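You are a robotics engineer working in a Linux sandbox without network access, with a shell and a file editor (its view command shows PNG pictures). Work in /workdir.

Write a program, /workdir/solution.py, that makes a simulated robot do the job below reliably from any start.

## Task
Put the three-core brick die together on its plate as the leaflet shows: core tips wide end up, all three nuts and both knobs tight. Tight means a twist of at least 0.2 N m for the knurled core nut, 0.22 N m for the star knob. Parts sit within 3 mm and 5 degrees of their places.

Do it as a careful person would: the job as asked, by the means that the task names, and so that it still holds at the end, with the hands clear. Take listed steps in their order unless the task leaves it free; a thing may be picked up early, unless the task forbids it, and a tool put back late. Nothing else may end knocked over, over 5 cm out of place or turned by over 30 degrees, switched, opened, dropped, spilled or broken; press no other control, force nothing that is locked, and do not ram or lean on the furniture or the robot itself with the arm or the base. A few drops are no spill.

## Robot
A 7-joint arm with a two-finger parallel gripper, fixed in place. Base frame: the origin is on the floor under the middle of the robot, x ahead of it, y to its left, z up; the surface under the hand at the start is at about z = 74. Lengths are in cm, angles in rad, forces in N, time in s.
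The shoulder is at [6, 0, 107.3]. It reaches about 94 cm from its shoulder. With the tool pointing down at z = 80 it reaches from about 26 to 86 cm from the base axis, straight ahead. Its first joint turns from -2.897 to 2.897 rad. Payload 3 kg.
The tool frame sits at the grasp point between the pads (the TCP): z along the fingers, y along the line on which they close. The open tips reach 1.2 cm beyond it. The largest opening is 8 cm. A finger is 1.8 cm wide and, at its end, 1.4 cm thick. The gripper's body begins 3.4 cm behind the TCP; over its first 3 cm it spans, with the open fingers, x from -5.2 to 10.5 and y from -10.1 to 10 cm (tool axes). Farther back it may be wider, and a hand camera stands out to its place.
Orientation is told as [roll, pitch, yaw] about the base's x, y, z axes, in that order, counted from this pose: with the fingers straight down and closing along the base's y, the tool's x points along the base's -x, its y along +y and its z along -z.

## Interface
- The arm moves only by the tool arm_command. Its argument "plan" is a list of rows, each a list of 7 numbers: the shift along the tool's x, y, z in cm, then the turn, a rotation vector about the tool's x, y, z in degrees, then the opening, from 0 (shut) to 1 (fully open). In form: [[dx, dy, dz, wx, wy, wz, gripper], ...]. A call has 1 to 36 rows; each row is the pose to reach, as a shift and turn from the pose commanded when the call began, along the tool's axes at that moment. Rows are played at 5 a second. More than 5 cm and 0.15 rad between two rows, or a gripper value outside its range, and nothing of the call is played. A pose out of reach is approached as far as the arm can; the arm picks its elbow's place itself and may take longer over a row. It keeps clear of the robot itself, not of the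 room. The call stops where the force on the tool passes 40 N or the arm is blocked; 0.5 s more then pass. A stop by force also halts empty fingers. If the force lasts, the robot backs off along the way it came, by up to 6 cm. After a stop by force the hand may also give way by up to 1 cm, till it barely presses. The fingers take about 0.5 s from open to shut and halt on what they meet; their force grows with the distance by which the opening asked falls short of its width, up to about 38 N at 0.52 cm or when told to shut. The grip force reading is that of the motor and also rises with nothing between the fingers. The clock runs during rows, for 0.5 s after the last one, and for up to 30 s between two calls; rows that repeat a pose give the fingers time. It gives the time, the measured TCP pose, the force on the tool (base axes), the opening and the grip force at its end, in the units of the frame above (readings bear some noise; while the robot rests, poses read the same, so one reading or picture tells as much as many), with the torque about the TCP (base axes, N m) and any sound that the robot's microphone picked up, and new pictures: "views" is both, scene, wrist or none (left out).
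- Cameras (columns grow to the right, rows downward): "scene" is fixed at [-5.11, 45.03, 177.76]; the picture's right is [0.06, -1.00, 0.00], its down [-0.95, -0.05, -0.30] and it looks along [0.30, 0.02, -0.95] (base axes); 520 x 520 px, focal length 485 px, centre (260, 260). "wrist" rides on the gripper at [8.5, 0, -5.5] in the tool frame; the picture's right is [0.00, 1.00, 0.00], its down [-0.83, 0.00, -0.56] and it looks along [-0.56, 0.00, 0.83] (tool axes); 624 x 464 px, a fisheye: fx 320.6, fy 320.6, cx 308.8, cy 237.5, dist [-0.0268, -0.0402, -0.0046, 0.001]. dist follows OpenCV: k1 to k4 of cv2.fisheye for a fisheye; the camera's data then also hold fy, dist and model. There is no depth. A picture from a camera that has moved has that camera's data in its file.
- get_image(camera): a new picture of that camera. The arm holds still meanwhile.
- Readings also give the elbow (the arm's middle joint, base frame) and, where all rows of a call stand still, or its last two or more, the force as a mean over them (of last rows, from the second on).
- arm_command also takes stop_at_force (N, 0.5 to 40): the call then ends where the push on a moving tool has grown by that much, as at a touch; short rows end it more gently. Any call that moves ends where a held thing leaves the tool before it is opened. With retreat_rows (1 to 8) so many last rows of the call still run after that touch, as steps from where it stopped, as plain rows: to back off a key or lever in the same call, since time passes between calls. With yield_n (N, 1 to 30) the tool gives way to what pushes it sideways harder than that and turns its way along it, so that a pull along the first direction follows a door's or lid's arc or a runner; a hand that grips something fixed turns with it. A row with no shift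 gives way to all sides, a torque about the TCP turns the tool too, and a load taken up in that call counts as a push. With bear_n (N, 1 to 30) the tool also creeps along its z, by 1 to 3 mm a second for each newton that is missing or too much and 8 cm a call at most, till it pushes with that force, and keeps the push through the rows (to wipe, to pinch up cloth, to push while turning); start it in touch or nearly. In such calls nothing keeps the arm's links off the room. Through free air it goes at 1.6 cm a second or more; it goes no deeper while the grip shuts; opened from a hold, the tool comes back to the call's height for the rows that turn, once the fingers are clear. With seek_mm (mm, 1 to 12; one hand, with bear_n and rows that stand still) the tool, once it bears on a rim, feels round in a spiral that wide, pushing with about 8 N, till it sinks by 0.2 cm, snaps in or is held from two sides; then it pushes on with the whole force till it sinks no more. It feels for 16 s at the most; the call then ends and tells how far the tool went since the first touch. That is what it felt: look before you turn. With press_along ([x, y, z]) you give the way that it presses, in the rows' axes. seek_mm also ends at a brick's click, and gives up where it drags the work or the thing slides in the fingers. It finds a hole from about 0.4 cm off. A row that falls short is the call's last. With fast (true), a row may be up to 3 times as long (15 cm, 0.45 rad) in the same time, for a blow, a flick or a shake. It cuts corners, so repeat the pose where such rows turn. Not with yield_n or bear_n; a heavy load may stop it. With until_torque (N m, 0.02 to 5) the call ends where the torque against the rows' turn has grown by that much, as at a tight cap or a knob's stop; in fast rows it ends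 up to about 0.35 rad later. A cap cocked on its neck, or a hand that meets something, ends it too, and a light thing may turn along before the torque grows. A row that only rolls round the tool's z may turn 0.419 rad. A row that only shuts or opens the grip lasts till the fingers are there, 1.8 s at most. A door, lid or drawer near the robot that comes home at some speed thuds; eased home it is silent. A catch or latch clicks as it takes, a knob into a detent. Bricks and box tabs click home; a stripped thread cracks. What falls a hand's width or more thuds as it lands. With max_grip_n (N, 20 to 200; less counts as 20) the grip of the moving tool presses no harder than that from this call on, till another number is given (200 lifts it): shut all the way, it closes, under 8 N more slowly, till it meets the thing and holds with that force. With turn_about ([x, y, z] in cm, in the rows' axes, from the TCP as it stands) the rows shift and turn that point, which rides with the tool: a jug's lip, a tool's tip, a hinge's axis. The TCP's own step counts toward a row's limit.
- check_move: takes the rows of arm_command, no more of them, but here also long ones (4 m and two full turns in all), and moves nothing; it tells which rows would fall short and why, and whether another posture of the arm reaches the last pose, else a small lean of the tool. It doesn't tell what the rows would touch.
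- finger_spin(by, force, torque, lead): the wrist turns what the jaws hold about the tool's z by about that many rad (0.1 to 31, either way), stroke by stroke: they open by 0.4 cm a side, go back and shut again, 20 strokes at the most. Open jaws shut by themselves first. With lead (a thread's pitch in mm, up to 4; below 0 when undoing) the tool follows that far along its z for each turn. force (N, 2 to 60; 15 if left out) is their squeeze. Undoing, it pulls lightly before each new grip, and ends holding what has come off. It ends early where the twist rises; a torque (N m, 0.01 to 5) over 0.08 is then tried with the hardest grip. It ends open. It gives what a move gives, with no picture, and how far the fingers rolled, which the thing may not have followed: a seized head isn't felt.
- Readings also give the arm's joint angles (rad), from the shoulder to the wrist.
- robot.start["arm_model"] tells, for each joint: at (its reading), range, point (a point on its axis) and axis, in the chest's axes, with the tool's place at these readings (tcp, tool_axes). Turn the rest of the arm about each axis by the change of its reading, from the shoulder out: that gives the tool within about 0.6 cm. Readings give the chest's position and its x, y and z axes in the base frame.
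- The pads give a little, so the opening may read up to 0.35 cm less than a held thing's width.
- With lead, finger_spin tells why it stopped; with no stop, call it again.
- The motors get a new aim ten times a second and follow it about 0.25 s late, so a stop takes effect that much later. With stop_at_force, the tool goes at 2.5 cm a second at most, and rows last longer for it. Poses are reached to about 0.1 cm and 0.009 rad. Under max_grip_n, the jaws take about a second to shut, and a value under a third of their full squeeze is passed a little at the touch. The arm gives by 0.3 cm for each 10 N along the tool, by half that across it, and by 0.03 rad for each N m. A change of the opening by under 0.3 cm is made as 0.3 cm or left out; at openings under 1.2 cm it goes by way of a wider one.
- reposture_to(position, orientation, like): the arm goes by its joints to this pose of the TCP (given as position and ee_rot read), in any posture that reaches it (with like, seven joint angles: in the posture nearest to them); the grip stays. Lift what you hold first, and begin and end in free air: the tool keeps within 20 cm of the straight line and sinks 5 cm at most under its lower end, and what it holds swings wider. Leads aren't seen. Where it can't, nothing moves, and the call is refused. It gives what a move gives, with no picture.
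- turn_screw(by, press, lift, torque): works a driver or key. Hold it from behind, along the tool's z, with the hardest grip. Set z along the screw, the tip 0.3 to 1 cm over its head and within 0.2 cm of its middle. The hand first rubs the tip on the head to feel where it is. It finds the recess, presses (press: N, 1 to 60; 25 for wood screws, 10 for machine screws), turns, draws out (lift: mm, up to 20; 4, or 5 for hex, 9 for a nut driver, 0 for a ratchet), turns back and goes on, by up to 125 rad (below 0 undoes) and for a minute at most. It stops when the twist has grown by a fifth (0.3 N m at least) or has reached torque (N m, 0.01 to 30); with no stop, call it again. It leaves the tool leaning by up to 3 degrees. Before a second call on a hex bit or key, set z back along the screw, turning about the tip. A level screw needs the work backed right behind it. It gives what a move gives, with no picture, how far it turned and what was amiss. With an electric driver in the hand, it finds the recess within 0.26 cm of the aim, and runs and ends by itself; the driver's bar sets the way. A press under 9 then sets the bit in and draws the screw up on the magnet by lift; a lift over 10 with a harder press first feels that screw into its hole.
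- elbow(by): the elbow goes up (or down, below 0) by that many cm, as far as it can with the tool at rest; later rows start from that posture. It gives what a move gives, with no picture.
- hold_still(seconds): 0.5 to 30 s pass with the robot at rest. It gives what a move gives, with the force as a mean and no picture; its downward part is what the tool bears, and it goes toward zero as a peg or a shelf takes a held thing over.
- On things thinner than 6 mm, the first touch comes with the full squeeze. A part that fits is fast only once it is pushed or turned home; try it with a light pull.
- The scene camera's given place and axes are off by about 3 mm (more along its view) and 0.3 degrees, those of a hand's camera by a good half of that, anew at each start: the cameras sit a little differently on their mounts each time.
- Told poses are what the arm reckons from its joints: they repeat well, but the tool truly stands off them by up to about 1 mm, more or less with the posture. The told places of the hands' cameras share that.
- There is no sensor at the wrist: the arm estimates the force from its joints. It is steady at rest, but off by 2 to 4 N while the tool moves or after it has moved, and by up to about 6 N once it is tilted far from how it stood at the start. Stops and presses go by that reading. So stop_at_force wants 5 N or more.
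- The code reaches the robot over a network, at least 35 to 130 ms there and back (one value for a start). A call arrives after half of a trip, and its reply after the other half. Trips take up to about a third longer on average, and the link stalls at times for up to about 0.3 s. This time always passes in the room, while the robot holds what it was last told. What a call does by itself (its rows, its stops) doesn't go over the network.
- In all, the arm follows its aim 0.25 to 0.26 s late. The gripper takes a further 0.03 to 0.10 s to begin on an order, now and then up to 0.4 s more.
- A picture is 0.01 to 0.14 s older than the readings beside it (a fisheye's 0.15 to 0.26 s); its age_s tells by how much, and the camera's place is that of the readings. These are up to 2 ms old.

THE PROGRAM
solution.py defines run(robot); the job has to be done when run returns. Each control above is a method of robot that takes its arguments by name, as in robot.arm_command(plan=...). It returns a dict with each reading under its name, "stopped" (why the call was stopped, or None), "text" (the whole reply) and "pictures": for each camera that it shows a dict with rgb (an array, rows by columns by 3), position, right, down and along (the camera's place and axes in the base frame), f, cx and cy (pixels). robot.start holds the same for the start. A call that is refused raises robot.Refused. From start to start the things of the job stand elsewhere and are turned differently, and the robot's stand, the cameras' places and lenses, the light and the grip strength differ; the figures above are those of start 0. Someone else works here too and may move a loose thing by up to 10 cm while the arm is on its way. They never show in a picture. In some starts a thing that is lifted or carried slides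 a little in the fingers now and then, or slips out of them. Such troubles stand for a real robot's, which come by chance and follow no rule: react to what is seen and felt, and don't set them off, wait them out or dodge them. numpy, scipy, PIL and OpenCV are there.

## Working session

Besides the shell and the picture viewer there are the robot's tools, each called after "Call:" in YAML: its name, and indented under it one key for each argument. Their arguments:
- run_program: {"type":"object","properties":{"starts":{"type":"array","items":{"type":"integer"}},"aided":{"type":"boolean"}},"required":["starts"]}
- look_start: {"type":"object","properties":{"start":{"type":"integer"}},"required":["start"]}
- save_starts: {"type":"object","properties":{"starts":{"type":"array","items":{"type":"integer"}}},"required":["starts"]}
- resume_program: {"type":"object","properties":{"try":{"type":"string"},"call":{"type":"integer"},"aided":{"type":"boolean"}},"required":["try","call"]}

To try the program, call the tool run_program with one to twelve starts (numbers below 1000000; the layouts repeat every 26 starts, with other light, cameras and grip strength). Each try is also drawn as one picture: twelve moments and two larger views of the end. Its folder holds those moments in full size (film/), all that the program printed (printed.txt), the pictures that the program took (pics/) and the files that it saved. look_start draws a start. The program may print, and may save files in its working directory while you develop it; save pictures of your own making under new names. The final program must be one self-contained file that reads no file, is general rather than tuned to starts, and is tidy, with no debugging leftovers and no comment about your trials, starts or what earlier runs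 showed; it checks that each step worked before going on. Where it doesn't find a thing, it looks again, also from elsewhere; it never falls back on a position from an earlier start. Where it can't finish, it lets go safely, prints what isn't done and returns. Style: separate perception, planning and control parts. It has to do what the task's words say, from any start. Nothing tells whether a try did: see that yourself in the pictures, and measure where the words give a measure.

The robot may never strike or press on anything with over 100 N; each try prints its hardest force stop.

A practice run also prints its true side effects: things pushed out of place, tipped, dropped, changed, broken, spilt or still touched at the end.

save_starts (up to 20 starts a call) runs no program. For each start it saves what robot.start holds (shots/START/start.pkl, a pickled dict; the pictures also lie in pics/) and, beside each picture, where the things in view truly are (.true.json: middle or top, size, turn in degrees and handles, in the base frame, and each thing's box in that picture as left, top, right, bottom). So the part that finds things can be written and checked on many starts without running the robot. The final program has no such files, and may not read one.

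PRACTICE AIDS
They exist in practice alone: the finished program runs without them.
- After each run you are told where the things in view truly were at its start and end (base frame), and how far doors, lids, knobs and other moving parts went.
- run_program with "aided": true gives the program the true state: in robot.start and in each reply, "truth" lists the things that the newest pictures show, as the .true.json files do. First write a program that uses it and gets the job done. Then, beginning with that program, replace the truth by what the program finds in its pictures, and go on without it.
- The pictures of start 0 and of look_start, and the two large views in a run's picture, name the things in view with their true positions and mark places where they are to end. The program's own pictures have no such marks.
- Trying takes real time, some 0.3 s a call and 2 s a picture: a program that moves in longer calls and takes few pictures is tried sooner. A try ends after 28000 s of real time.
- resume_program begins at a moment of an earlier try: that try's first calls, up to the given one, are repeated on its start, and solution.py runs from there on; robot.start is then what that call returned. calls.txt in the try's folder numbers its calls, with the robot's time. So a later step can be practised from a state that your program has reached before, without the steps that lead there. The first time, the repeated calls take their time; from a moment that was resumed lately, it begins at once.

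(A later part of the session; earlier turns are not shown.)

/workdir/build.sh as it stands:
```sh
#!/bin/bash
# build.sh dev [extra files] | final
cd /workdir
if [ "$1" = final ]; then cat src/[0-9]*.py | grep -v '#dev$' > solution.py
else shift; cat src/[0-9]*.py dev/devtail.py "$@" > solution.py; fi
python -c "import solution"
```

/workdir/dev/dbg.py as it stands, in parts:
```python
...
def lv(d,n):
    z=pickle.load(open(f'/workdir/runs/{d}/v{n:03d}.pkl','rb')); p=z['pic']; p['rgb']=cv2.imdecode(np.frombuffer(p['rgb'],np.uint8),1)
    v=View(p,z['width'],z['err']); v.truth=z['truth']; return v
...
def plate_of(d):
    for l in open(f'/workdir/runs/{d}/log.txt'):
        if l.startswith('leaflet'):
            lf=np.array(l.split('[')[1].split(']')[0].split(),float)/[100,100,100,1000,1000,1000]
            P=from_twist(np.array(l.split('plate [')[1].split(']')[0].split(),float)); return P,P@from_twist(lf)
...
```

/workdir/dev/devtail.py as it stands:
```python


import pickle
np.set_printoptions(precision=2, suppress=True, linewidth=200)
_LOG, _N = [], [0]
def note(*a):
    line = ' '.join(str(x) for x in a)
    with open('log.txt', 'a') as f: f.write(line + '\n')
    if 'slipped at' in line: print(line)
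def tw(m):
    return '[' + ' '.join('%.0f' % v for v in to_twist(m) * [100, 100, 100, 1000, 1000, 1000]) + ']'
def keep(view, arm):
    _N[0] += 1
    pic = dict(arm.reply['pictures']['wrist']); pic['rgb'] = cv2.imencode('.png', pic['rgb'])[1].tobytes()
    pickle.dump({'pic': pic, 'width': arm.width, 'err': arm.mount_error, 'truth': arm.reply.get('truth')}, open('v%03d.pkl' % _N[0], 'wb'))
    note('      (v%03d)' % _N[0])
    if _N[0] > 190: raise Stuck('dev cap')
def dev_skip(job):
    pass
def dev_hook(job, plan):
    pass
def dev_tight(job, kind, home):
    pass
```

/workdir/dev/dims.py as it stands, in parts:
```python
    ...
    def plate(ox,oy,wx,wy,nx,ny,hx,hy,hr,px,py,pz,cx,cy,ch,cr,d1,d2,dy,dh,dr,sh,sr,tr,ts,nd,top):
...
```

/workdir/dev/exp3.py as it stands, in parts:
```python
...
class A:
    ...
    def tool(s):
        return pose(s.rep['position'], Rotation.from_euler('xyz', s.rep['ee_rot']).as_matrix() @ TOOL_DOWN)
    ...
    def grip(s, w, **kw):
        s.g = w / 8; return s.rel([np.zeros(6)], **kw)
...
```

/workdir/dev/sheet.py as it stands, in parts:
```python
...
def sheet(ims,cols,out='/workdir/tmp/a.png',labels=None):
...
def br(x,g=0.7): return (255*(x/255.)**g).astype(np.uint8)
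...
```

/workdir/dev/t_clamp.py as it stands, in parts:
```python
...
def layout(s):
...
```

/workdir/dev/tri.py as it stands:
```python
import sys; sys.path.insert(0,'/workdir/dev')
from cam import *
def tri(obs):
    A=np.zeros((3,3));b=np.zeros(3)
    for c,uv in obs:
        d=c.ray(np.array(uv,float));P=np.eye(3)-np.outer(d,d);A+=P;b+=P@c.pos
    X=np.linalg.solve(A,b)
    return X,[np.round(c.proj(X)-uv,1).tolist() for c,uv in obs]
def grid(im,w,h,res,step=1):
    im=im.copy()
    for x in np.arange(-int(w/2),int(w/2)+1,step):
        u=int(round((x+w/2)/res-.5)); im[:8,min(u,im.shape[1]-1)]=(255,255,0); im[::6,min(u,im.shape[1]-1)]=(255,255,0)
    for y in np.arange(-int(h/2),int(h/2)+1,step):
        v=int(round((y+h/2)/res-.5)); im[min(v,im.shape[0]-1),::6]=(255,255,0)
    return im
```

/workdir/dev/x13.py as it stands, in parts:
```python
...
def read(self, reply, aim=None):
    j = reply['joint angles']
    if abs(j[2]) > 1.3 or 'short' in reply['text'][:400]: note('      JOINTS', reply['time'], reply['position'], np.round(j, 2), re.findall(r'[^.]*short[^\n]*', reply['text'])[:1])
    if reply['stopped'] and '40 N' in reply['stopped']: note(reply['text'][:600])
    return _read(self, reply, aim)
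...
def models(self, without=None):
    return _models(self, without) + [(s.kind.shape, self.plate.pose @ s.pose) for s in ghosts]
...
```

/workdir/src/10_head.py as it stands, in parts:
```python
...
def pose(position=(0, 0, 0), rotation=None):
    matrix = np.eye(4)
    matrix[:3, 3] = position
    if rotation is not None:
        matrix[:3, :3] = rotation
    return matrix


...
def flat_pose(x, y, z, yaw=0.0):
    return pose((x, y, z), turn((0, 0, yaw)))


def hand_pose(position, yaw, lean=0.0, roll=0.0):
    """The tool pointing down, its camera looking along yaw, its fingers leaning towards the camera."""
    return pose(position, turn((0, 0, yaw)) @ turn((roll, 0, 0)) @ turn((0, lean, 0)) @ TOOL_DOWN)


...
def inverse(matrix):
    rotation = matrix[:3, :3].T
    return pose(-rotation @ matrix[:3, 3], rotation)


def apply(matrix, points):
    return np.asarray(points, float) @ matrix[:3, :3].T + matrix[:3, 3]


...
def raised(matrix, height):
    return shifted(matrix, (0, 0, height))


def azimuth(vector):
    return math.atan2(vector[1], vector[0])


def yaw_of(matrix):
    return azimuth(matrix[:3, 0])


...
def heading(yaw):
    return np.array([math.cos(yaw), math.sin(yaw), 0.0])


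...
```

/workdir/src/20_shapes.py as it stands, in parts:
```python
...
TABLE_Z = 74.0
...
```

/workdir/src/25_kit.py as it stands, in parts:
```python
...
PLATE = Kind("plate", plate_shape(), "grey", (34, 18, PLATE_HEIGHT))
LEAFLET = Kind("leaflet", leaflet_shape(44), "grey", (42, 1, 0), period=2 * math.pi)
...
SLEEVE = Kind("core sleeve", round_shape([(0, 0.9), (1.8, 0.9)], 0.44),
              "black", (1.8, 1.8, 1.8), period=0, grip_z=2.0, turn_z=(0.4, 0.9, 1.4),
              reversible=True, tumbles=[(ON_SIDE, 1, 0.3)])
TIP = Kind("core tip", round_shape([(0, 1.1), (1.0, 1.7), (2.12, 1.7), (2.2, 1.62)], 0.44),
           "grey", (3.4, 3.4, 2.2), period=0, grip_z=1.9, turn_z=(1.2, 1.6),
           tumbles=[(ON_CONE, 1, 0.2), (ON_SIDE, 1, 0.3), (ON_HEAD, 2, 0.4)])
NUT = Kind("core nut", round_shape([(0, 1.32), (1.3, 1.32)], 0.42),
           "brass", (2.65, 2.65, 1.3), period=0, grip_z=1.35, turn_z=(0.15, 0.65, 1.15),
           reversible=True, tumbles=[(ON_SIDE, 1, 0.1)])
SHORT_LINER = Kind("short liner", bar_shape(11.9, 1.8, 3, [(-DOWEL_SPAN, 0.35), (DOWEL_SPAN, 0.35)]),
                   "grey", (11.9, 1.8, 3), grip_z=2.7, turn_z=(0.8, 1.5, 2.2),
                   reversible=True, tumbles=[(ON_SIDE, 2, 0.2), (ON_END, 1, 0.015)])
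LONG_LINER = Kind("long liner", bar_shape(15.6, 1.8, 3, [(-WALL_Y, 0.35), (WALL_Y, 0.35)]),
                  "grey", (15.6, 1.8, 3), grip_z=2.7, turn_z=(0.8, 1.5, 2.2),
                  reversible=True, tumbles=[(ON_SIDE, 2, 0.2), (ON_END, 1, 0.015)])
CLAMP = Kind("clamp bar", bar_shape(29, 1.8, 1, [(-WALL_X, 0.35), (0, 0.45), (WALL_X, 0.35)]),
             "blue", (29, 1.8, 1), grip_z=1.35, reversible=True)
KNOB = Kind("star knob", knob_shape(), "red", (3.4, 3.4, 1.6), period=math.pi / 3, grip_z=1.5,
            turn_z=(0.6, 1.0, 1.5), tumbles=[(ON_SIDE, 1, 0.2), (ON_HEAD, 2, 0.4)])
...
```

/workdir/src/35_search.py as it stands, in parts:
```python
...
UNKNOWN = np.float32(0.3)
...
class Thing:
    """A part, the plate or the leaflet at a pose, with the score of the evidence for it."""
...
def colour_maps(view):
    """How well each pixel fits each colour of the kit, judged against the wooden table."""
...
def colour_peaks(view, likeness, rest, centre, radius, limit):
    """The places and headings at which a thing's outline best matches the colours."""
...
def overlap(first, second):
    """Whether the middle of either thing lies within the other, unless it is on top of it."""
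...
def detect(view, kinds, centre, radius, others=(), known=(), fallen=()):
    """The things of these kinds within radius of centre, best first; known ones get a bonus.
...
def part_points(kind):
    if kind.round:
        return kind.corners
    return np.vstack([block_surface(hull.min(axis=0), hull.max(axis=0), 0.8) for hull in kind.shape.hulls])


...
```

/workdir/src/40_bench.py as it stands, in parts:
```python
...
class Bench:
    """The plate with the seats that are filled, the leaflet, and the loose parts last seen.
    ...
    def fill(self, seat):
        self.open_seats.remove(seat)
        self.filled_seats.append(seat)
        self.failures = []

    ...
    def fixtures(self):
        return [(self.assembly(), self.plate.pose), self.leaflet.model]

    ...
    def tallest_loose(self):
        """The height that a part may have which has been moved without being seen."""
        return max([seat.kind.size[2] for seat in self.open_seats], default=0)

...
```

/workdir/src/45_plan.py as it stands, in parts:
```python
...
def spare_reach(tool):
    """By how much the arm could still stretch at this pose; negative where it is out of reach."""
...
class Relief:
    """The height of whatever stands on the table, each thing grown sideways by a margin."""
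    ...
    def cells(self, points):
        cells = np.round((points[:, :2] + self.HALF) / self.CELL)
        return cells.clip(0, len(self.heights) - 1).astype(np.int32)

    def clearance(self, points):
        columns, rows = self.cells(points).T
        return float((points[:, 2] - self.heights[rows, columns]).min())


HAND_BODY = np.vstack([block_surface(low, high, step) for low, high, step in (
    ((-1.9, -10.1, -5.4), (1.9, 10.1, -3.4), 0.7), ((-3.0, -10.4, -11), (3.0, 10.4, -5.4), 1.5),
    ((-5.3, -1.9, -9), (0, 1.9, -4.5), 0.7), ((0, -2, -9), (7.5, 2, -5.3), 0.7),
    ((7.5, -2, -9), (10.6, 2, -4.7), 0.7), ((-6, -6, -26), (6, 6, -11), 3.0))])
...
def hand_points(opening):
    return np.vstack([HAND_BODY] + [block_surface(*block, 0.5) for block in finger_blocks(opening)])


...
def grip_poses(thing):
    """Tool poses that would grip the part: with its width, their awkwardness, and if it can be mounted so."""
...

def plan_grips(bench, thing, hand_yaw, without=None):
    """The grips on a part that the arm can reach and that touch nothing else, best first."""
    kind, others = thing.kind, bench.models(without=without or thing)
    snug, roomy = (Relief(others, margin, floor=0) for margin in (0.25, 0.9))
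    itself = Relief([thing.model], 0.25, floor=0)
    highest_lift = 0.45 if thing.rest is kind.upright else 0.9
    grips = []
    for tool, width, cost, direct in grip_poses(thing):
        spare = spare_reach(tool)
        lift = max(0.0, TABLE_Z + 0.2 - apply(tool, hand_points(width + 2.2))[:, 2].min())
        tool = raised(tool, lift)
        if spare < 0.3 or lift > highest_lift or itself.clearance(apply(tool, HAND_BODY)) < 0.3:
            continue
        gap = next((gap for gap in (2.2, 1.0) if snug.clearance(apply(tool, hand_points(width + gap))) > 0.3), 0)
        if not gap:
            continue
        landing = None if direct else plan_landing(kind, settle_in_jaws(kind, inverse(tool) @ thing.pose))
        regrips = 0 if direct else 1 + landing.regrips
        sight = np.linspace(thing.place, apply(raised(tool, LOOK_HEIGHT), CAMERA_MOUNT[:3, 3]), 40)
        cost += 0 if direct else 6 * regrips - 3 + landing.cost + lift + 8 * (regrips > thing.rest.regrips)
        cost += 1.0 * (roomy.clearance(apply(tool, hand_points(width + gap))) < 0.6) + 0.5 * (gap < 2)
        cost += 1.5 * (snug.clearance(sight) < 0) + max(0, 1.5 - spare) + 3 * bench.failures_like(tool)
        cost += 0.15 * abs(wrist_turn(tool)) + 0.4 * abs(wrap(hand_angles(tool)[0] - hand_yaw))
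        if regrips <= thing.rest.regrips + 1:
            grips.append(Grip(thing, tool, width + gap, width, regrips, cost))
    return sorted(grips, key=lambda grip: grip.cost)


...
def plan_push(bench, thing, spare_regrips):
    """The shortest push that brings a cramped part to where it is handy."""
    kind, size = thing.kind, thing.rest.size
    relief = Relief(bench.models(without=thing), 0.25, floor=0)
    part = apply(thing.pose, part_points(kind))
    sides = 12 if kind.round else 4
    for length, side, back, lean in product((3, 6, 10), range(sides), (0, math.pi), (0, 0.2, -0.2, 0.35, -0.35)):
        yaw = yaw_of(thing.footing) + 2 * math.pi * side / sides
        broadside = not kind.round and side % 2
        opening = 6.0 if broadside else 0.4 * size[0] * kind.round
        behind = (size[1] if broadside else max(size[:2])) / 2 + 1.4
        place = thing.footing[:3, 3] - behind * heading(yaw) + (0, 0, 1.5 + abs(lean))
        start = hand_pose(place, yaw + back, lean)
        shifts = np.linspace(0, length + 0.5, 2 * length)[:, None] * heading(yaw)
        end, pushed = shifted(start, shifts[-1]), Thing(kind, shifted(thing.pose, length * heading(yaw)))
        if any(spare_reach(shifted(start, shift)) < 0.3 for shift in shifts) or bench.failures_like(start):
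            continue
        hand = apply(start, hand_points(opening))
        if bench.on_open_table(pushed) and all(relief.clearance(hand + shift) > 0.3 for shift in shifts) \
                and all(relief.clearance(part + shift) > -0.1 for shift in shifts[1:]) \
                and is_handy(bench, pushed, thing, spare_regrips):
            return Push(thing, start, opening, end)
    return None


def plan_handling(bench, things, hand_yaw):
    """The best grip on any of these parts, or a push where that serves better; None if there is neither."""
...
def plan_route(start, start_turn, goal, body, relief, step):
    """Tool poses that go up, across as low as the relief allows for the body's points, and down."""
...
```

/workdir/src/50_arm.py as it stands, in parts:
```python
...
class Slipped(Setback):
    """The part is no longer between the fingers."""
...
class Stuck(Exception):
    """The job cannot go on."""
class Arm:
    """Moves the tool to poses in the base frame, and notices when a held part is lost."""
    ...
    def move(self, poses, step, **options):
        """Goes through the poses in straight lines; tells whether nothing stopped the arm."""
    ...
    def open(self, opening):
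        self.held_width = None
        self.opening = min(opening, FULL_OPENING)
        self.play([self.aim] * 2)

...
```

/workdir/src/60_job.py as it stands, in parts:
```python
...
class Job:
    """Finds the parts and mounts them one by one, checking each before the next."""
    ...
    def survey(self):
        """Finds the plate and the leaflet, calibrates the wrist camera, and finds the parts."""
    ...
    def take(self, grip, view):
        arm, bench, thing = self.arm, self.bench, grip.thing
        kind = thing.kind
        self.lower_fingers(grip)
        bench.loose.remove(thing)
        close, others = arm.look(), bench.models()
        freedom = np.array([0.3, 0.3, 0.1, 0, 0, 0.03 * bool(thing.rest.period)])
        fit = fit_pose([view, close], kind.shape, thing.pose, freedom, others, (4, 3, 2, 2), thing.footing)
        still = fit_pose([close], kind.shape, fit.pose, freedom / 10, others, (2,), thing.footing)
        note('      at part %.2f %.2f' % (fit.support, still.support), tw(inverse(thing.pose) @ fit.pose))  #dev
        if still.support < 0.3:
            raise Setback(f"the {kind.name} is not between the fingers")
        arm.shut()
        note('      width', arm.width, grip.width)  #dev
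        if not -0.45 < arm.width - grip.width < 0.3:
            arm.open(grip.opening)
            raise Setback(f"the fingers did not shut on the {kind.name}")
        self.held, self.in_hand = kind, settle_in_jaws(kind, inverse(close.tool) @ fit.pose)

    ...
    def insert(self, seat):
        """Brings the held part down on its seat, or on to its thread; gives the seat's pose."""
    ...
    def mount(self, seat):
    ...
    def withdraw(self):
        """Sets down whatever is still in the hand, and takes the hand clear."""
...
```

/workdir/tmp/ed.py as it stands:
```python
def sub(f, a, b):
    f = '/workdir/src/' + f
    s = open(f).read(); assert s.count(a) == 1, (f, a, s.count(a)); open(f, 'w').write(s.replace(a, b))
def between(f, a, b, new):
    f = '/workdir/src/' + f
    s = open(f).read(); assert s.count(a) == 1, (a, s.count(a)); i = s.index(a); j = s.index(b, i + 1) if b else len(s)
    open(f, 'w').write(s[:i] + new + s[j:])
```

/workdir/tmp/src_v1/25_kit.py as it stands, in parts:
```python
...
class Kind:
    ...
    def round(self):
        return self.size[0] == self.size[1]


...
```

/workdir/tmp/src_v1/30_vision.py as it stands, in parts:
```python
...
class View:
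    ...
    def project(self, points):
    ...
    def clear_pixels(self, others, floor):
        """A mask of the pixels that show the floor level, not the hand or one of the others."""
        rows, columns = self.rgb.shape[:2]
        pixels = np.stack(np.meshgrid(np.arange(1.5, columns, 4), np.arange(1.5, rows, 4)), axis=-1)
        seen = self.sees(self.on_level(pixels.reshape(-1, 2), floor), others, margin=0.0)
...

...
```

```bash
cd /workdir; python - <<'P'
exec(open('/workdir/tmp/ed.py').read())
sub('45_plan.py','product((3, 6, 10), range(sides), (0, math.pi), (0, 0.2, -0.2, 0.35, -0.35)):','product((3, 6, 10), range(sides), (0, math.pi), (0, 0.2, -0.2, 0.35)):')
sub('45_plan.py','''(0, 0, 1.5 + abs(lean))
        start = hand_pose(place, yaw + back, lean)''','''(0, 0, 1.4 + 0.8 * abs(lean))
        start = hand_pose(place, yaw + back, -lean if back else lean)''')
sub('45_plan.py','''        lift = max(0.0, TABLE_Z + 0.2 - apply(tool, hand_points(width + 2.2))[:, 2].min())''','''        lowest = apply(tool, hand_points(width + 2.2))[:, 2].min() - 0.2 * abs(tool[2, 0])
        lift = max(0.0, TABLE_Z + 0.2 - lowest)''')
P
python dev/t_clamp.py 3 8 12 19 24 9; python - <<'P'
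import sys; sys.path.insert(0,'/workdir/dev')
from dbg import *
d='019_start4'; P,L=plate_of(d)
b=Bench(Thing(PLATE,P),Thing(LEAFLET,L)); 
for s in list(b.open_seats)[:1]: b.fill(s)
print([l for l in open(f'/workdir/runs/{d}/log.txt')][20:90])
P
```

```text
8 [25.7, 30.7] | G1(r26) G0(r34) | PUSH4(l0.00 r33) G1(r28) G0(r34) 2s
8 [25.4, 30.7] | G1(r26) G0(r39) | PUSH4(l0.00 r33) G1(r28) G0(r34) 2s
8 [26.8, 30.7] | PUSH3(l0.20 r29) G1(r29) G0(r37) | PUSH4(l0.00 r33) G1(r28) G0(r34) 2s
12 [28.0, 33.0] | PUSH6(l-0.20 r30) G0(r29) | PUSH3(l0.20 r35) G0(r30) 1s
12 [23.6, 33.0] | PUSH3(l0.20 r35) G0(r30) | NONE 0s
12 [28.5, 33.0] | PUSH10(l0.00 r32) G0(r30) | PUSH3(l0.20 r35) G0(r30) 1s
19 [28.4, 32.4] | PUSH4(l0.20 r26) G0(r31) | PUSH3(l0.20 r35) G0(r29) 1s
19 [28.1, 32.4] | PUSH4(l0.20 r27) G0(r30) | PUSH3(l0.20 r35) G0(r29) 1s
19 [29.4, 32.4] | G0(r29) | PUSH3(l0.20 r35) G0(r29) 0s
24 [28.3, 41.1] | G0(r41) | PUSH4(l0.00 r32) G0(r29) 0s
24 [27.8, 41.1] | G0(r41) | PUSH3(l0.20 r30) G0(r28) 0s
24 [28.7, 41.1] | G0(r29) | G0(r41) 0s
9 [29.4, 35.9] | G0(r29) | G0(r36) 0s
9 [28.7, 35.9] | G0(r29) | G0(r36) 0s
9 [29.9, 35.9] | G0(r30) | G0(r36) 0s
['      width 0.76 0.8\n', '      (v012)\n', '      in hand core bridge firm 0.68 [-0 -1 -3 1 -3 1]\n', '      plate 0.92 411 [4 0 1 1 0 -0]\n', '      down 0.01 [0.1, -1.9, -1.8] [0.05 0.03 0.01]\n', '      (v013)\n', '      plate 0.93 697 [1 -1 2 -0 1 1]\n', '      sits 0.78 244 [-1 -1 1 3 0 -0]\n', 'core sleeve [-7.2  0. ] t 88.2\n', '   Grip [65.5 34.2 74.9] rest 0 r 69 turn 0.26 [0. 0.] open 4.0 regrips 0 cost 0.0\n', '      (v014)\n', '      seen (0.96, 0, array([-0.11,  0.02, -0.  ]))\n', '      (v015)\n', '      at part 0.88 0.85 [-1 -1 2 0 -0 -0]\n', '      width 1.69 1.8\n', '      (v016)\n', '      in hand core sleeve firm 0.86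 [-1 -2 -2 0 -1 0]\n', '      plate 0.87 899 [0 -4 -1 2 1 -0]\n', '      down 0.04 [-1.6, -0.3, 2.6] [ 0.02 -0.02  0.04]\n', '      (v017)\n', '      plate 0.86 880 [1 -5 -2 2 1 -1]\n', '      sits 0.66 30 [1 0 -1 0 -0 0]\n', 'core sleeve [0. 0.] t 123.3\n', '   Grip [79.76 26.11 74.9 ] rest 0 r 78 turn 0.26 [0. 0.] open 4.0 regrips 0 cost 0.1\n', '      (v018)\n', '      seen (0.96, 0, array([-0.19,  0.17, -0.  ]))\n', '      (v019)\n', '      at part 0.84 0.83 [0 -1 1 0 -0 0]\n', '      width 1.69 1.8\n', '      (v020)\n', '      in hand core sleeve firm 0.89 [0 -2 -0 0 0 0]\n', '      plate 0.85 895 [2 2 1 1 1 -0]\n', '      down 0.25 [-1.0, -1.3, 7.5] [0.04 0.04 0.25]\n', '      stopped: row 3: it sank and bears again, or is held from two sides; the c [38.04, 44.83, 78.3] [-1.1, -0.6, 0.7] 1.66\n', '      felt 0.22 [-1.1, -0.6, 0.7] [ 0.   -0.1   0.22]\n', '      (v021)\n', '      in hand core sleeve firm 0.13 [0 1 0 -0 0 -0]\n', '      SLID 0.13>0.61 [6 -1 14 1 11 0]\n', '      plate 0.78 649 [3 -3 1 2 1 -1]\n', '      (v022)\n', '      plate 0.84 1022 [4 -1 -1 1 2 1]\n', '      sits 0.79 35 [11 -0 -7 0 0 -0]\n', 'core sleeve [7.2 0. ] t 170.1\n', '   Grip [47.65 52.29 74.9 ] rest 0 r 67 turn 0.26 [0. 0.] open 4.0 regrips 0 cost 1.2\n', '      (v023)\n', '      seen (1.01, 0, array([-0.11, -0.01, -0.  ]))\n', '      (v024)\n', '      at part 0.88 0.84 [-0 -1 3 0 -0 -0]\n', '      width 1.69 1.8\n', '      stopped: row 19: the held thing left the tool; the commanded pose is now  [43.79, 41.65, 84.09] [-1.0, -0.5, -0.3] 0.0\n', 'SETBACK the part slipped out of the fingers\n', '   slipped at 185.3 [43.79 41.65 84.09] plate frame [ 6.42  1.71 10.09]\n', '      (v025)\n', '      (v026)\n', '      plate 0.81 997 [5 3 -1 1 3 2]\n', '      sits 0.20 30 [3 -0 -2 0 0 -0]\n',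 '      (v027)\n', '      plate 0.83 873 [3 3 -3 0 2 1]\n', '      sits 0.20 30 [2 1 5 -0 0 0]\n', '      (v028)\n', '      plate 0.80 770 [1 1 3 2 -0 -0]\n', '      sits 0.16 30 [-2 1 -2 -0 -0 -0]\n', '   Grip [57.4  25.01 75.23] rest 0 r 57 turn -0.77 [0.3 0. ] open 4.0 regrips 1 cost 13.6\n', '      (v029)\n', '      seen None\n', '      (v030)\n', '  survey (np.float64(28.611620151339412), np.float64(-0.19701227501013818)) [0, 3, 3, 3, 4, 2, 2, 2]\n', '      (v031)\n', '  survey (30, 8) [0, 3, 3, 3, 4, 2, 2, 2]\n', '   Grip [49.79 12.89 77.79] rest 1 r 46 turn 0.41 [0. 0.] open 4.0 regrips 1 cost 5.3\n']
```

```bash
cd /workdir; cat > dev/t_win.py <<'P'
import sys; sys.path.insert(0,'/workdir/dev')
from dbg import *
d='019_start4'; P,L=plate_of(d)
b=Bench(Thing(PLATE,P),Thing(LEAFLET,L))
for s in list(b.open_seats)[:3]: b.fill(s)
fx=b.fixtures(); ims=[]
for n in (25,26,27,28):
    v=lv(d,n); T=[t for t in v.truth if t['name']=='core sleeve' and t['centre'][2]<76]; print(T)
    c=apply(P,(7.45,2.1,0.9))
    cm=colour_maps(v); clear=v.clear_pixels(fx,TABLE_Z); lk=np.where(clear,cm['black'],UNKNOWN)
    for rest in SLEEVE.rests:
        pk=colour_peaks(v,lk,rest,c,20,8)
        print(n,[apply(inverse(P),p.place).round(1).tolist() for p in pk])
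    th=detect(v,[SLEEVE],c,20,fx,(),{SLEEVE}); print('  det',[(apply(inverse(P),p.place).round(1).tolist(),round(float(p.score),2)) for p in th])
    u,w=v.project(c).astype(int); u=min(max(u,80),544); w=min(max(w,80),384)
    for im in (br(v.rgb,0.7),np.repeat((lk*255).astype(np.uint8)[...,None],3,2)):
        ims.append(cv2.resize(im[w-80:w+80,u-80:u+80],None,fx=2,fy=2))
sheet(ims,4)
P
python dev/t_win.py; cat dev/sheet.py
```

```text
[{'name': 'core sleeve', 'centre': [44.8, 41.2, 74.9], 'size': [1.8, 1.8, 1.8], 'yaw': -154.0, 'tilt': 90, 'foot_top_z': [73.7, 76.1]}]
25 [[24.4, 4.2, 0.9], [7.4, 2.1, 0.9], [27.7, 0.1, 0.9], [28.6, 6.7, 0.9], [21.7, 4.6, 0.9], [25.4, 4.9, 0.9], [21.9, 3.0, 0.9], [23.3, 3.3, 0.9]]
25 [[25.4, 4.6, 0.9], [28.8, 0.1, 0.9], [7.2, 2.4, 0.9], [29.5, 8.1, 0.9], [30.1, 6.7, 0.9], [22.3, 4.9, 0.9], [22.6, 3.2, 0.9], [9.1, 12.9, 0.9]]
  det [([7.2, 1.9, 1.9], 0.57), ([29.1, -0.4, 1.2], 0.55), ([26.1, -0.2, 2.9], 0.41)]
[{'name': 'core sleeve', 'centre': [44.8, 41.2, 74.9], 'size': [1.8, 1.8, 1.8], 'yaw': -154.0, 'tilt': 90, 'foot_top_z': [73.7, 76.1]}]
26 [[27.8, 6.4, 0.9], [27.4, -0.8, 0.9], [24.3, 4.3, 0.9], [8.5, 11.2, 0.9], [29.4, 5.5, 0.9], [21.2, 3.2, 0.9], [29.7, 0.1, 0.9], [30.5, 6.3, 0.9]]
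26 [[25.5, 5.0, 0.9], [28.8, -0.5, 0.9], [8.7, 12.1, 0.9], [21.9, 4.1, 0.9], [28.9, 7.6, 0.9], [29.9, 6.3, 0.9], [22.9, 2.6, 0.9], [24.5, -7.7, 0.9]]
  det [([8.7, 11.0, 1.4], 0.62), ([26.4, -1.2, 3.0], 0.41), ([24.9, -1.6, 3.1], 0.4)]
[{'name': 'core sleeve', 'centre': [44.8, 41.2, 74.9], 'size': [1.8, 1.8, 1.8], 'yaw': -154.0, 'tilt': 90, 'foot_top_z': [73.7, 76.1]}]
27 [[7.6, 2.0, 0.9], [9.5, 11.3, 0.9], [24.1, 4.4, 0.9], [22.1, 4.2, 0.9], [0.5, -16.6, 0.9], [8.8, 13.4, 0.9], [2.4, -16.6, 0.9], [-1.9, -15.6, 0.9]]
27 [[7.4, 2.4, 0.9], [24.5, 5.2, 0.9], [9.2, 12.1, 0.9], [22.0, 4.3, 0.9], [22.9, 2.9, 0.9], [2.0, -16.7, 0.9], [-0.8, -16.7, 0.9]]
  det [([7.6, 2.1, 0.9], 0.8)]
[{'name': 'core sleeve', 'centre': [44.8, 41.2, 74.9], 'size': [1.8, 1.8, 1.8], 'yaw': -154.0, 'tilt': 90, 'foot_top_z': [73.7, 76.1]}]
28 [[22.8, -8.0, 0.9], [8.0, 11.4, 0.9], [27.9, 7.4, 0.9], [7.0, 2.0, 0.9], [20.6, 3.7, 0.9], [27.5, -1.2, 0.9], [9.1, 13.4, 0.9]]
28 [[8.0, 12.6, 0.9], [24.3, -8.1, 0.9], [29.3, 8.3, 0.9], [21.6, 4.4, 0.9], [29.1, -1.0, 0.9], [6.5, 2.0, 0.9]]
  det [([28.0, 6.9, 2.0], 0.8), ([7.7, 11.3, 1.4], 0.55), ([27.3, -1.2, 1.4], 0.47), ([29.7, -0.7, 0.9], 0.47), ([6.5, 1.4, 0.9], 0.39), ([22.5, -7.9, 2.3], 0.38)]
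import sys; sys.path.insert(0,'/workdir/dev')
from tri import *
def sheet(ims,cols,out='/workdir/tmp/a.png',labels=None):
    h=max(i.shape[0] for i in ims);w=max(i.shape[1] for i in ims)
    rows=(len(ims)+cols-1)//cols
    S=np.zeros((rows*h,cols*w,3),np.uint8)
    for k,i in enumerate(ims):
        i=np.ascontiguousarray(i)
        if labels: cv2.putText(i,str(labels[k]),(3,14),0,0.5,(255,255,0),1)
        S[k//cols*h:k//cols*h+i.shape[0],k%cols*w:k%cols*w+i.shape[1]]=i
    cv2.imwrite(out,S[:,:,::-1])
def br(x,g=0.7): return (255*(x/255.)**g).astype(np.uint8)
def zoom(c,P,half=50,s=4):
    u,v=c.proj(np.array(P,float)); 
    im=cv2.getRectSubPix(c.rgb,(2*half,2*half),(float(u),float(v)))
    return cv2.resize(im,None,fx=s,fy=s,interpolation=cv2.INTER_CUBIC)
```

View /workdir/tmp/a.png

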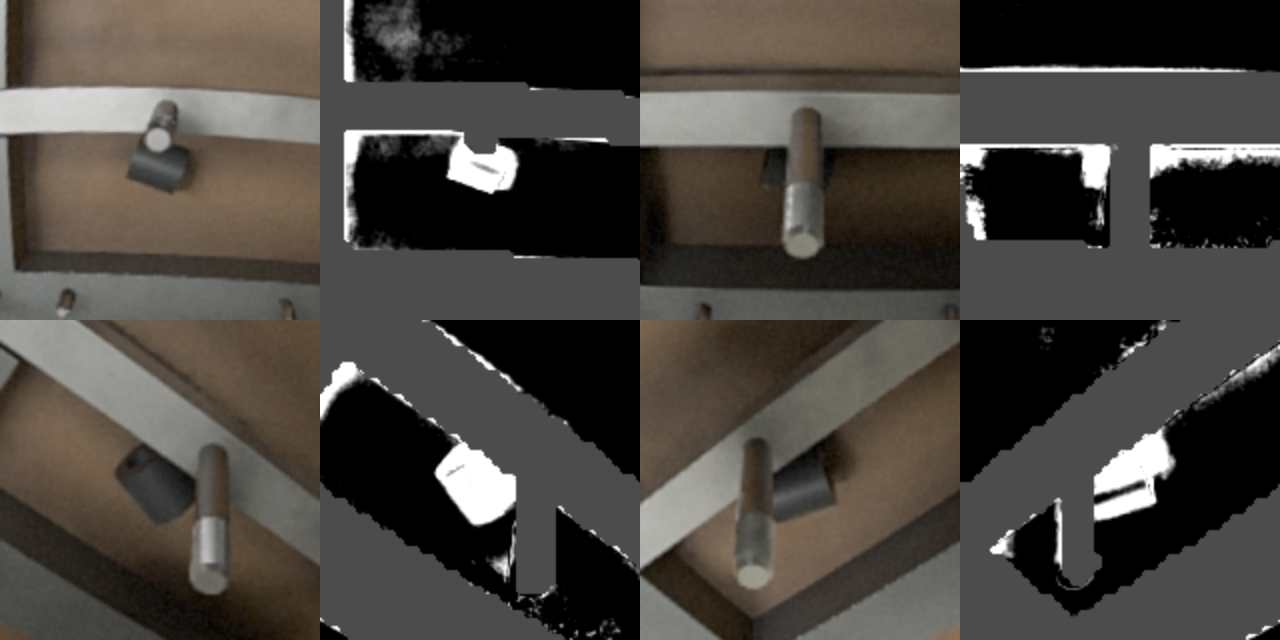

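```bash
cd /workdir; cat > dev/t_cov.py <<'P'
import sys,time; sys.path.insert(0,'/workdir/dev')
from dbg import *
from t_clamp import layout
rng=np.random.default_rng(int(sys.argv[1])); N=int(sys.argv[2])
def free(b,th):
    pts=apply(inverse(b.plate.pose)@th.pose,th.kind.corners)
    return np.abs(pts[:,0]).max()<12.7 and np.abs(pts[:,1]).max()<6 and np.abs(pts[:,1]).min()>0.8 and (np.sign(pts[:,1])==np.sign(pts[0,1])).all()
for kind in (SLEEVE,TIP,NUT):
  for rest in kind.rests:
    res=[]; t=time.time()
    for rep in range(N):
        b,_=layout(int(rng.choice([0,1,2,3,4,5,7,9,10,12,13,14,19,20,21,22,23,24,25])))
        while b.open_seats[0].kind is not kind: b.fill(b.open_seats[0])
        for _ in range(rng.integers(3)): b.fill(b.open_seats[0])
        while True:
            p=(rng.uniform(-12,12),rng.uniform(-6,6)); th=Thing(kind,b.plate.pose@flat_pose(*p,0,rng.uniform(0,6.3))@rest.pose,1.0)
            if free(b,th): break
        b.loose=[th]; g=plan_handling(b,[th],0)
        res.append('%s(%.0f,%.1f)'%('--' if g is None else 'P' if isinstance(g,Push) else 'G%d'%g.regrips,*p))
    print(kind.name,kind.rests.index(rest),'ok %d/%d'%(sum(r[0]!='-' for r in res),N),'%.1fs'%((time.time()-t)/N),' '.join(res),flush=True)
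P
timeout 550 python dev/t_cov.py 0 12
```

```text
core sleeve 0 ok 3/12 0.5s --(8,5.0) G0(6,-3.9) --(-9,2.0) --(4,1.8) G0(-9,2.7) --(-0,4.7) --(2,-2.1) --(-3,4.7) --(-10,4.0) --(-7,-4.9) G0(4,-3.6) --(-2,2.8)
core sleeve 1 ok 0/12 0.7s --(-9,2.7) --(-12,4.4) --(-11,2.8) --(-6,-3.1) --(-9,-2.5) --(-2,3.8) --(8,-4.3) --(-11,3.9) --(4,-2.7) --(-9,4.4) --(7,-2.3) --(9,3.7)
core tip 0 ok 1/12 0.6s --(10,3.0) --(-4,-3.7) --(-0,3.8) G1(7,3.6) --(-3,3.0) --(-9,2.7) --(-4,-3.9) --(9,3.5) --(-10,-3.0) --(-4,2.6) --(-6,3.9) --(2,-3.7)
core tip 1 ok 0/12 0.7s --(11,-4.0) --(4,4.0) --(10,3.9) --(-6,4.0) --(7,-4.0) --(4,3.1) --(2,2.8) --(-5,-3.3) --(1,4.1) --(-6,-4.1) --(-11,-3.6) --(3,-3.7)
core tip 2 ok 0/12 0.7s --(8,-3.4) --(-10,4.5) --(4,-3.0) --(8,-2.9) --(-8,-2.6) --(-5,-3.2) --(-1,-3.4) --(6,3.5) --(-9,2.0) --(5,-3.2) --(4,3.0) --(-8,-3.1)
core tip 3 ok 0/12 0.8s --(-1,-3.3) --(-6,3.7) --(2,3.5) --(8,-3.9) --(-4,-3.1) --(-8,-3.3) --(4,-2.7) --(-0,-3.6) --(-1,4.0) --(3,-2.7) --(6,4.3) --(-3,3.5)
core nut 0 ok 0/12 0.7s --(7,-2.7) --(8,-4.5) --(-6,3.3) --(-9,3.0) --(6,4.1) --(7,-3.6) --(-3,2.8) --(10,-3.1) --(-3,-3.5) --(-7,2.3) --(4,-3.8) --(-2,4.4)
core nut 1 ok 0/12 0.7s --(-9,-4.5) --(-11,-3.8) --(2,-3.7) --(1,-2.5) --(-0,4.1) --(3,-3.0) --(-0,-3.8) --(1,2.5) --(8,3.2) --(5,2.5) --(-3,-2.5) --(10,-2.4)
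```

```bash
cd /workdir; cat > dev/t_cov2.py <<'P'
import sys,time; sys.path.insert(0,'/workdir/dev')
from dbg import *
def rel(kind,n,margin):
    b=Bench(Thing(PLATE,flat_pose(0,0,74)),Thing(LEAFLET,flat_pose(0,21,74)))
    while b.open_seats[0].kind is not kind: b.fill(b.open_seats[0])
    for _ in range(n): b.fill(b.open_seats[0])
    return Relief(b.models(),margin,floor=74)
for kind,w,top in ((SLEEVE,1.8,0.85),(TIP,3.4,1.3),(NUT,2.65,0.7)):
  for vm in (0.3,0.1):
    R=rel(kind,1,0.25); print(kind.name,vm)
    for y in np.arange(0.8+w/2,6-w/2+0.01,(5.2-w)/4):
        row=''
        for x in np.arange(0,12.7-w/2,1.0):
            ok=0
            for yaw,side,lean,off,h in product((0,0.15,-0.15),(1,-1),np.arange(-4,6)/10,(0,0.4,-0.4),(0.2,(0.2+top)/2,top)):
                T=hand_pose((x,y+off,75),side*math.pi/2+yaw,lean); pts=apply(T,hand_points(w+1.0)); pts[:,2]+=74+h-pts[:,2].min()
                c,r=R.cells(pts).T; H=R.heights[r,c]
                ok+=(pts[:,2]-H)[H>74.01].min()>vm
            row+='%4d'%ok
        print('  y %.1f'%y,row)
P
time python dev/t_cov2.py
```

```text
core sleeve 0.3
  y 1.7    0   0   0   0   0   0   0   0   0   0   0   0
  y 2.6    0   0   0   6  10   7   3   5   7   3   0   0
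  y 3.4    0   0   0   2   5   4   1   2   4   1   0   0
  y 4.2    0   0   0   4   5   0   0   0   0   0   0   0
  y 5.1    0   0   0   0   0   0   0   0   0   0   0   0
core sleeve 0.1
  y 1.7    0   0   0   0   0   0   0   0   0   0   0   0
  y 2.6    0   0   0   8  14  13   5   8  11   4   0   0
  y 3.4    0   0   0  11  16  12   5   5   6   3   0   0
  y 4.2    0   0   1  17  18   3   1   3   1   2   0   0
  y 5.1    0   0   0   0   0   0   0   0   0   0   0   0
core tip 0.3
  y 2.5    0   0   0   2   6  11   7   9  10   0   0
  y 3.0    1   1   1   6  15  21  13  16  16   0   0
  y 3.4    2   2   1   9  22  20  13  15  13   0   0
  y 3.9    2   2   1  12  25  18   9  13   8   0   0
  y 4.3    1   1   1  10  15   8   4   6   3   0   0
core tip 0.1
  y 2.5    0   1   1   6  14  19  15  18  17   0   0
  y 3.0    2   4   4  12  24  34  23  26  25   0   0
  y 3.4    3   5   2  14  30  32  22  25  21   0   0
  y 3.9    3   3   2  18  30  26  14  18  14   0   0
  y 4.3    1   1   1  14  19  13   8  10   7   0   0
core nut 0.3
  y 2.1    0   0   0   0   0   0   0   0   0   0   0   0
  y 2.8    0   0   0   0   0   0   0   0   0   0   0   0
  y 3.4    0   0   0   0   0   0   0   0   0   0   0   0
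  y 4.0    0   0   0   0   0   0   0   0   0   0   0   0
  y 4.7    0   0   0   0   0   0   0   0   0   0   0   0
core nut 0.1
  y 2.1    0   0   0   0   0   0   0   0   0   0   0   0
  y 2.8    0   0   0   0   0   0   0   0   0   0   0   0
  y 3.4    0   0   0   0   0   1   1   1   1   1   0   0
  y 4.0    0   0   0   0   0   1   1   1   1   1   0   0
  y 4.7    0   0   0   0   0   1   0   1   0   1   0   0
real	0m15.315s
user	0m15.458s
sys	0m0.060s
```

```bash
cd /workdir; python - <<'P'
exec(open('/workdir/tmp/ed.py').read())
sub('45_plan.py','''def plan_grips(bench, thing, hand_yaw, without=None):''','''def rescue_poses(thing, channel_yaw):
    """Like grip_poses, but askew and off-centre: just good enough to lift a small part out of a channel."""
    corners = apply(thing.pose, thing.kind.corners)
    for skew in (0, 0.15, -0.15, 0.3, -0.3):
        along, across = heading(channel_yaw + skew), heading(channel_yaw + skew + math.pi / 2)
        spread = (corners - thing.place) @ along
        middle = thing.place + along * (spread.min() + spread.max()) / 2 + (0, 0, 0.2 * (not thing.rest.lying))
        for side, lean, roll, aside, rise in product((-1, 1), np.arange(-4, 6) / 10, (0, 0.2, -0.2),
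                                                     (0, 0.35, -0.35, 0.7, -0.7), (0.4, 0.7, 1.0)):
            tool = hand_pose(middle + aside * across + (0, 0, rise), azimuth(side * across), lean, roll)
            yield tool, np.ptp(spread), 3 * abs(lean) + 8 * abs(roll) + 4 * abs(aside) + 4 * rise, False


def plan_grips(bench, thing, hand_yaw, without=None):''')
sub('45_plan.py','''    grips = []
    for tool, width, cost, direct in grip_poses(thing):
        spare = spare_reach(tool)
''','''    in_window = kind.round and overlap(thing, bench.plate)
    poses = [*grip_poses(thing), *(rescue_poses(thing, yaw_of(bench.plate.pose)) if in_window else ())]
    grips = []
    for tool, width, cost, direct in poses:
''')
sub('45_plan.py','''        if spare < 0.3 or lift > highest_lift or itself.clearance(apply(tool, HAND_BODY)) < 0.3:
            continue
        gap = next((gap for gap in (2.2, 1.0) if snug.clearance(apply(tool, hand_points(width + gap))) > 0.3), 0)
        if not gap:
            continue
''','''        spare = spare_reach(tool)
        if spare < 0.3 or lift > highest_lift or itself.clearance(apply(tool, HAND_BODY)) < 0.3:
            continue
        gap = next((gap for gap in (2.2, 1.0) if snug.clearance(apply(tool, hand_points(width + gap))) > 0.15), 0)
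        if not gap:
            continue
''')
sub('60_job.py','''        if not -0.45 < arm.width - grip.width < 0.3:''','''        narrowest = min(grip.width, *kind.size) if grip.regrips else grip.width
        if not narrowest - 0.45 < arm.width < grip.width + 0.3:''')
P
(timeout 550 python dev/t_cov.py 1 8 > tmp/c1.txt 2>&1 &); timeout 550 python dev/t_cov.py 0 8; sleep 10; cat tmp/c1.txt
```

```text
core sleeve 0 ok 7/8 1.3s G1(8,5.0) G0(6,-3.9) G1(-9,2.0) G1(4,1.8) G0(-9,2.7) --(-0,4.7) G1(2,-2.1) G1(-3,4.7)
core sleeve 1 ok 5/8 1.7s --(-10,4.0) G2(-5,2.1) --(-12,4.4) --(-11,2.8) G1(-6,-3.1) G2(-9,-2.5) G1(-2,3.8) G1(8,-4.3)
core tip 0 ok 6/8 1.5s --(-11,3.9) G1(4,-2.7) G1(-4,-3.8) G1(-4,-3.7) G1(-0,3.8) G0(7,3.6) G1(-3,3.0) --(-9,2.7)
core tip 1 ok 5/8 1.6s G2(-4,-3.9) --(9,3.5) --(-10,-3.0) G2(-4,-3.1) G1(-1,-2.9) G1(2,-3.7) --(11,-4.0) G2(4,4.0)
core tip 2 ok 7/8 1.5s --(10,3.9) G2(-6,4.0) G1(7,-4.0) G1(4,3.1) G1(2,2.8) G2(-5,-3.3) G1(1,4.1) G2(-6,-4.1)
core tip 3 ok 7/8 1.6s --(-11,-3.6) G3(3,-3.7) G2(8,-3.4) G3(0,-3.8) G3(7,4.0) G2(-7,3.4) G3(-8,-2.6) G3(-5,-3.2)
core nut 0 ok 3/8 1.4s --(9,-2.8) G1(-8,-4.5) G1(-8,3.7) --(-1,-3.4) G1(6,3.5) --(-10,-2.1) --(-0,2.5) --(2,-4.6)
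core nut 1 ok 5/8 1.7s --(-3,2.5) --(6,2.0) G2(4,3.0) G2(-8,-3.1) G2(-1,-3.3) G2(-6,3.7) --(2,3.5) G2(8,-3.9)
core sleeve 0 ok 5/8 1.5s --(11,-4.3) G1(-2,3.9) --(-11,3.0) G1(7,-2.4) G1(-2,-3.6) --(11,2.7) G1(3,5.0) G1(6,-4.2)
core sleeve 1 ok 4/8 1.9s G2(7,-3.7) --(-10,4.3) --(-1,-2.7) G2(5,4.0) G1(3,3.7) --(-0,4.7) --(-11,2.1) G2(9,1.9)
core tip 0 ok 8/8 1.3s G1(-7,4.0) G0(5,-3.9) G0(3,3.7) G0(7,3.1) G1(-0,-3.4) G1(1,-4.2) G0(-5,4.2) G1(3,3.7)
core tip 1 ok 6/8 1.5s G1(7,-3.0) G1(1,3.3) G1(2,-4.1) G2(0,-4.3) G1(4,4.1) G2(2,-2.9) --(-10,2.9) --(-10,-3.4)
core tip 2 ok 5/8 1.7s --(9,-2.2) G1(5,-4.0) G1(-4,3.1) G1(3,-3.0) --(-11,-3.5) --(-10,-2.7) G2(-6,-2.6) G2(-9,3.7)
core tip 3 ok 5/8 1.7s G3(3,-3.6) G2(-7,3.3) --(-11,3.9) G3(4,-4.1) G3(5,4.0) --(-1,-2.7) G3(5,-3.4) --(-10,-3.5)
core nut 0 ok 2/8 1.5s --(9,-3.6) --(-9,2.6) --(10,4.3) --(10,-4.1) --(-3,-2.5) G1(5,2.7) G1(3,3.6) --(9,-3.5)
core nut 1 ok 2/8 1.9s --(10,4.5) G1(-8,3.0) G2(-6,3.0) --(-4,2.3) --(-1,4.5) --(-9,-2.1) --(4,2.6) --(0,-3.3)
```

```bash
cd /workdir; cat > dev/x14.py <<'P'

_RNG = [None]
DROP = {SLEEVE: (2,), TIP: (1,), NUT: (0,), SHORT_LINER: (1, 3), LONG_LINER: (1,), CLAMP: (1,), KNOB: (1,)}
_ARMED, _LIMIT = [False], [1e9]
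_route = plan_route
_travel = Job.travel
def travel(self, goal):
    if not (_ARMED[0] and self.held and overlap(Thing(SLEEVE, flat_pose(*goal[:2, 3], TABLE_Z)), self.bench.plate)):
        return _travel(self, goal)
    _ARMED[0] = False
    arm, bench = self.arm, self.bench
    body = np.vstack([hand_points(max(arm.opening, arm.width)), apply(self.in_hand, part_points(self.held))])
    route = plan_route(arm.aim, arm.wrist_turn, goal, body, Relief(bench.models(), 1.5, TABLE_Z + bench.tallest_loose() - 0.6), 1.2)
    over = [k for k, p in enumerate(route[:-4]) if (np.abs(apply(inverse(bench.plate.pose), p[:3, 3]))[:2] < (17.5, 9.5)).all()]
    k = over[_RNG[0].integers(len(over))] if over else len(route) - 1
    arm.move(route[:k + 1], 1.56)
    note('   X drop'); arm.open(arm.width + 0.8)
    _LIMIT[0] = arm.reply['time'] + 170
    raise Slipped('dropped for the test')
Job.travel = travel
_look = Arm.look
def look(self):
    if self.reply['time'] > _LIMIT[0] and not self.held_width: _LIMIT[0] = 1e9; raise Stuck('test time')
    return _look(self)
Arm.look = look
_lost = Job.look_for_lost
def look_for_lost(self, seat):
    _lost(self, seat)
    T = self.arm.reply.get('truth') or []
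    P = inverse(self.bench.plate.pose)
    note('   truth', [(apply(P, t['centre']).round(1).tolist(), t['tilt']) for t in T if seat.kind.name[-6:] in t['name']])
Job.look_for_lost = look_for_lost
def x_work(self):
    self.survey()
    b = self.bench
    _RNG[0] = np.random.default_rng(int(1000 * b.plate.pose[0, 3]))
    for seat in b.open_seats:
        if seat.thread:
            seat.pose = raised(seat.pose, seat.thread); seat.guide -= seat.thread; seat.thread = 0
    count, dead = {}, []
    for seat in list(b.open_seats):
        n = count[seat.kind] = count.get(seat.kind, -1) + 1
        if seat.kind in (TIP, NUT) and seat.pose[0, 3] in dead or seat.kind is NUT and n > 0:
            b.open_seats.remove(seat); continue
        note(seat.kind.name, seat.pose[:2, 3], 't', self.arm.reply['time'])
        _ARMED[0], _LIMIT[0] = n in DROP.get(seat.kind, ()), 1e9
        try:
            self.mount(seat)
        except Stuck as s:
            note('SETBACK STUCK', s); _LIMIT[0] = 1e9
            self.withdraw(); self.held = None
            b.open_seats.remove(seat); b.failures = []
            if seat.kind in (SLEEVE, TIP): dead.append(seat.pose[0, 3])
            if seat.kind in (SHORT_LINER, LONG_LINER, CLAMP): return
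Job.work = x_work
P
sed -i 's/if _N\[0\] > 190/if _N[0] > 260/' dev/devtail.py; ./build.sh dev dev/x14.py
```

```text
(no output)
```

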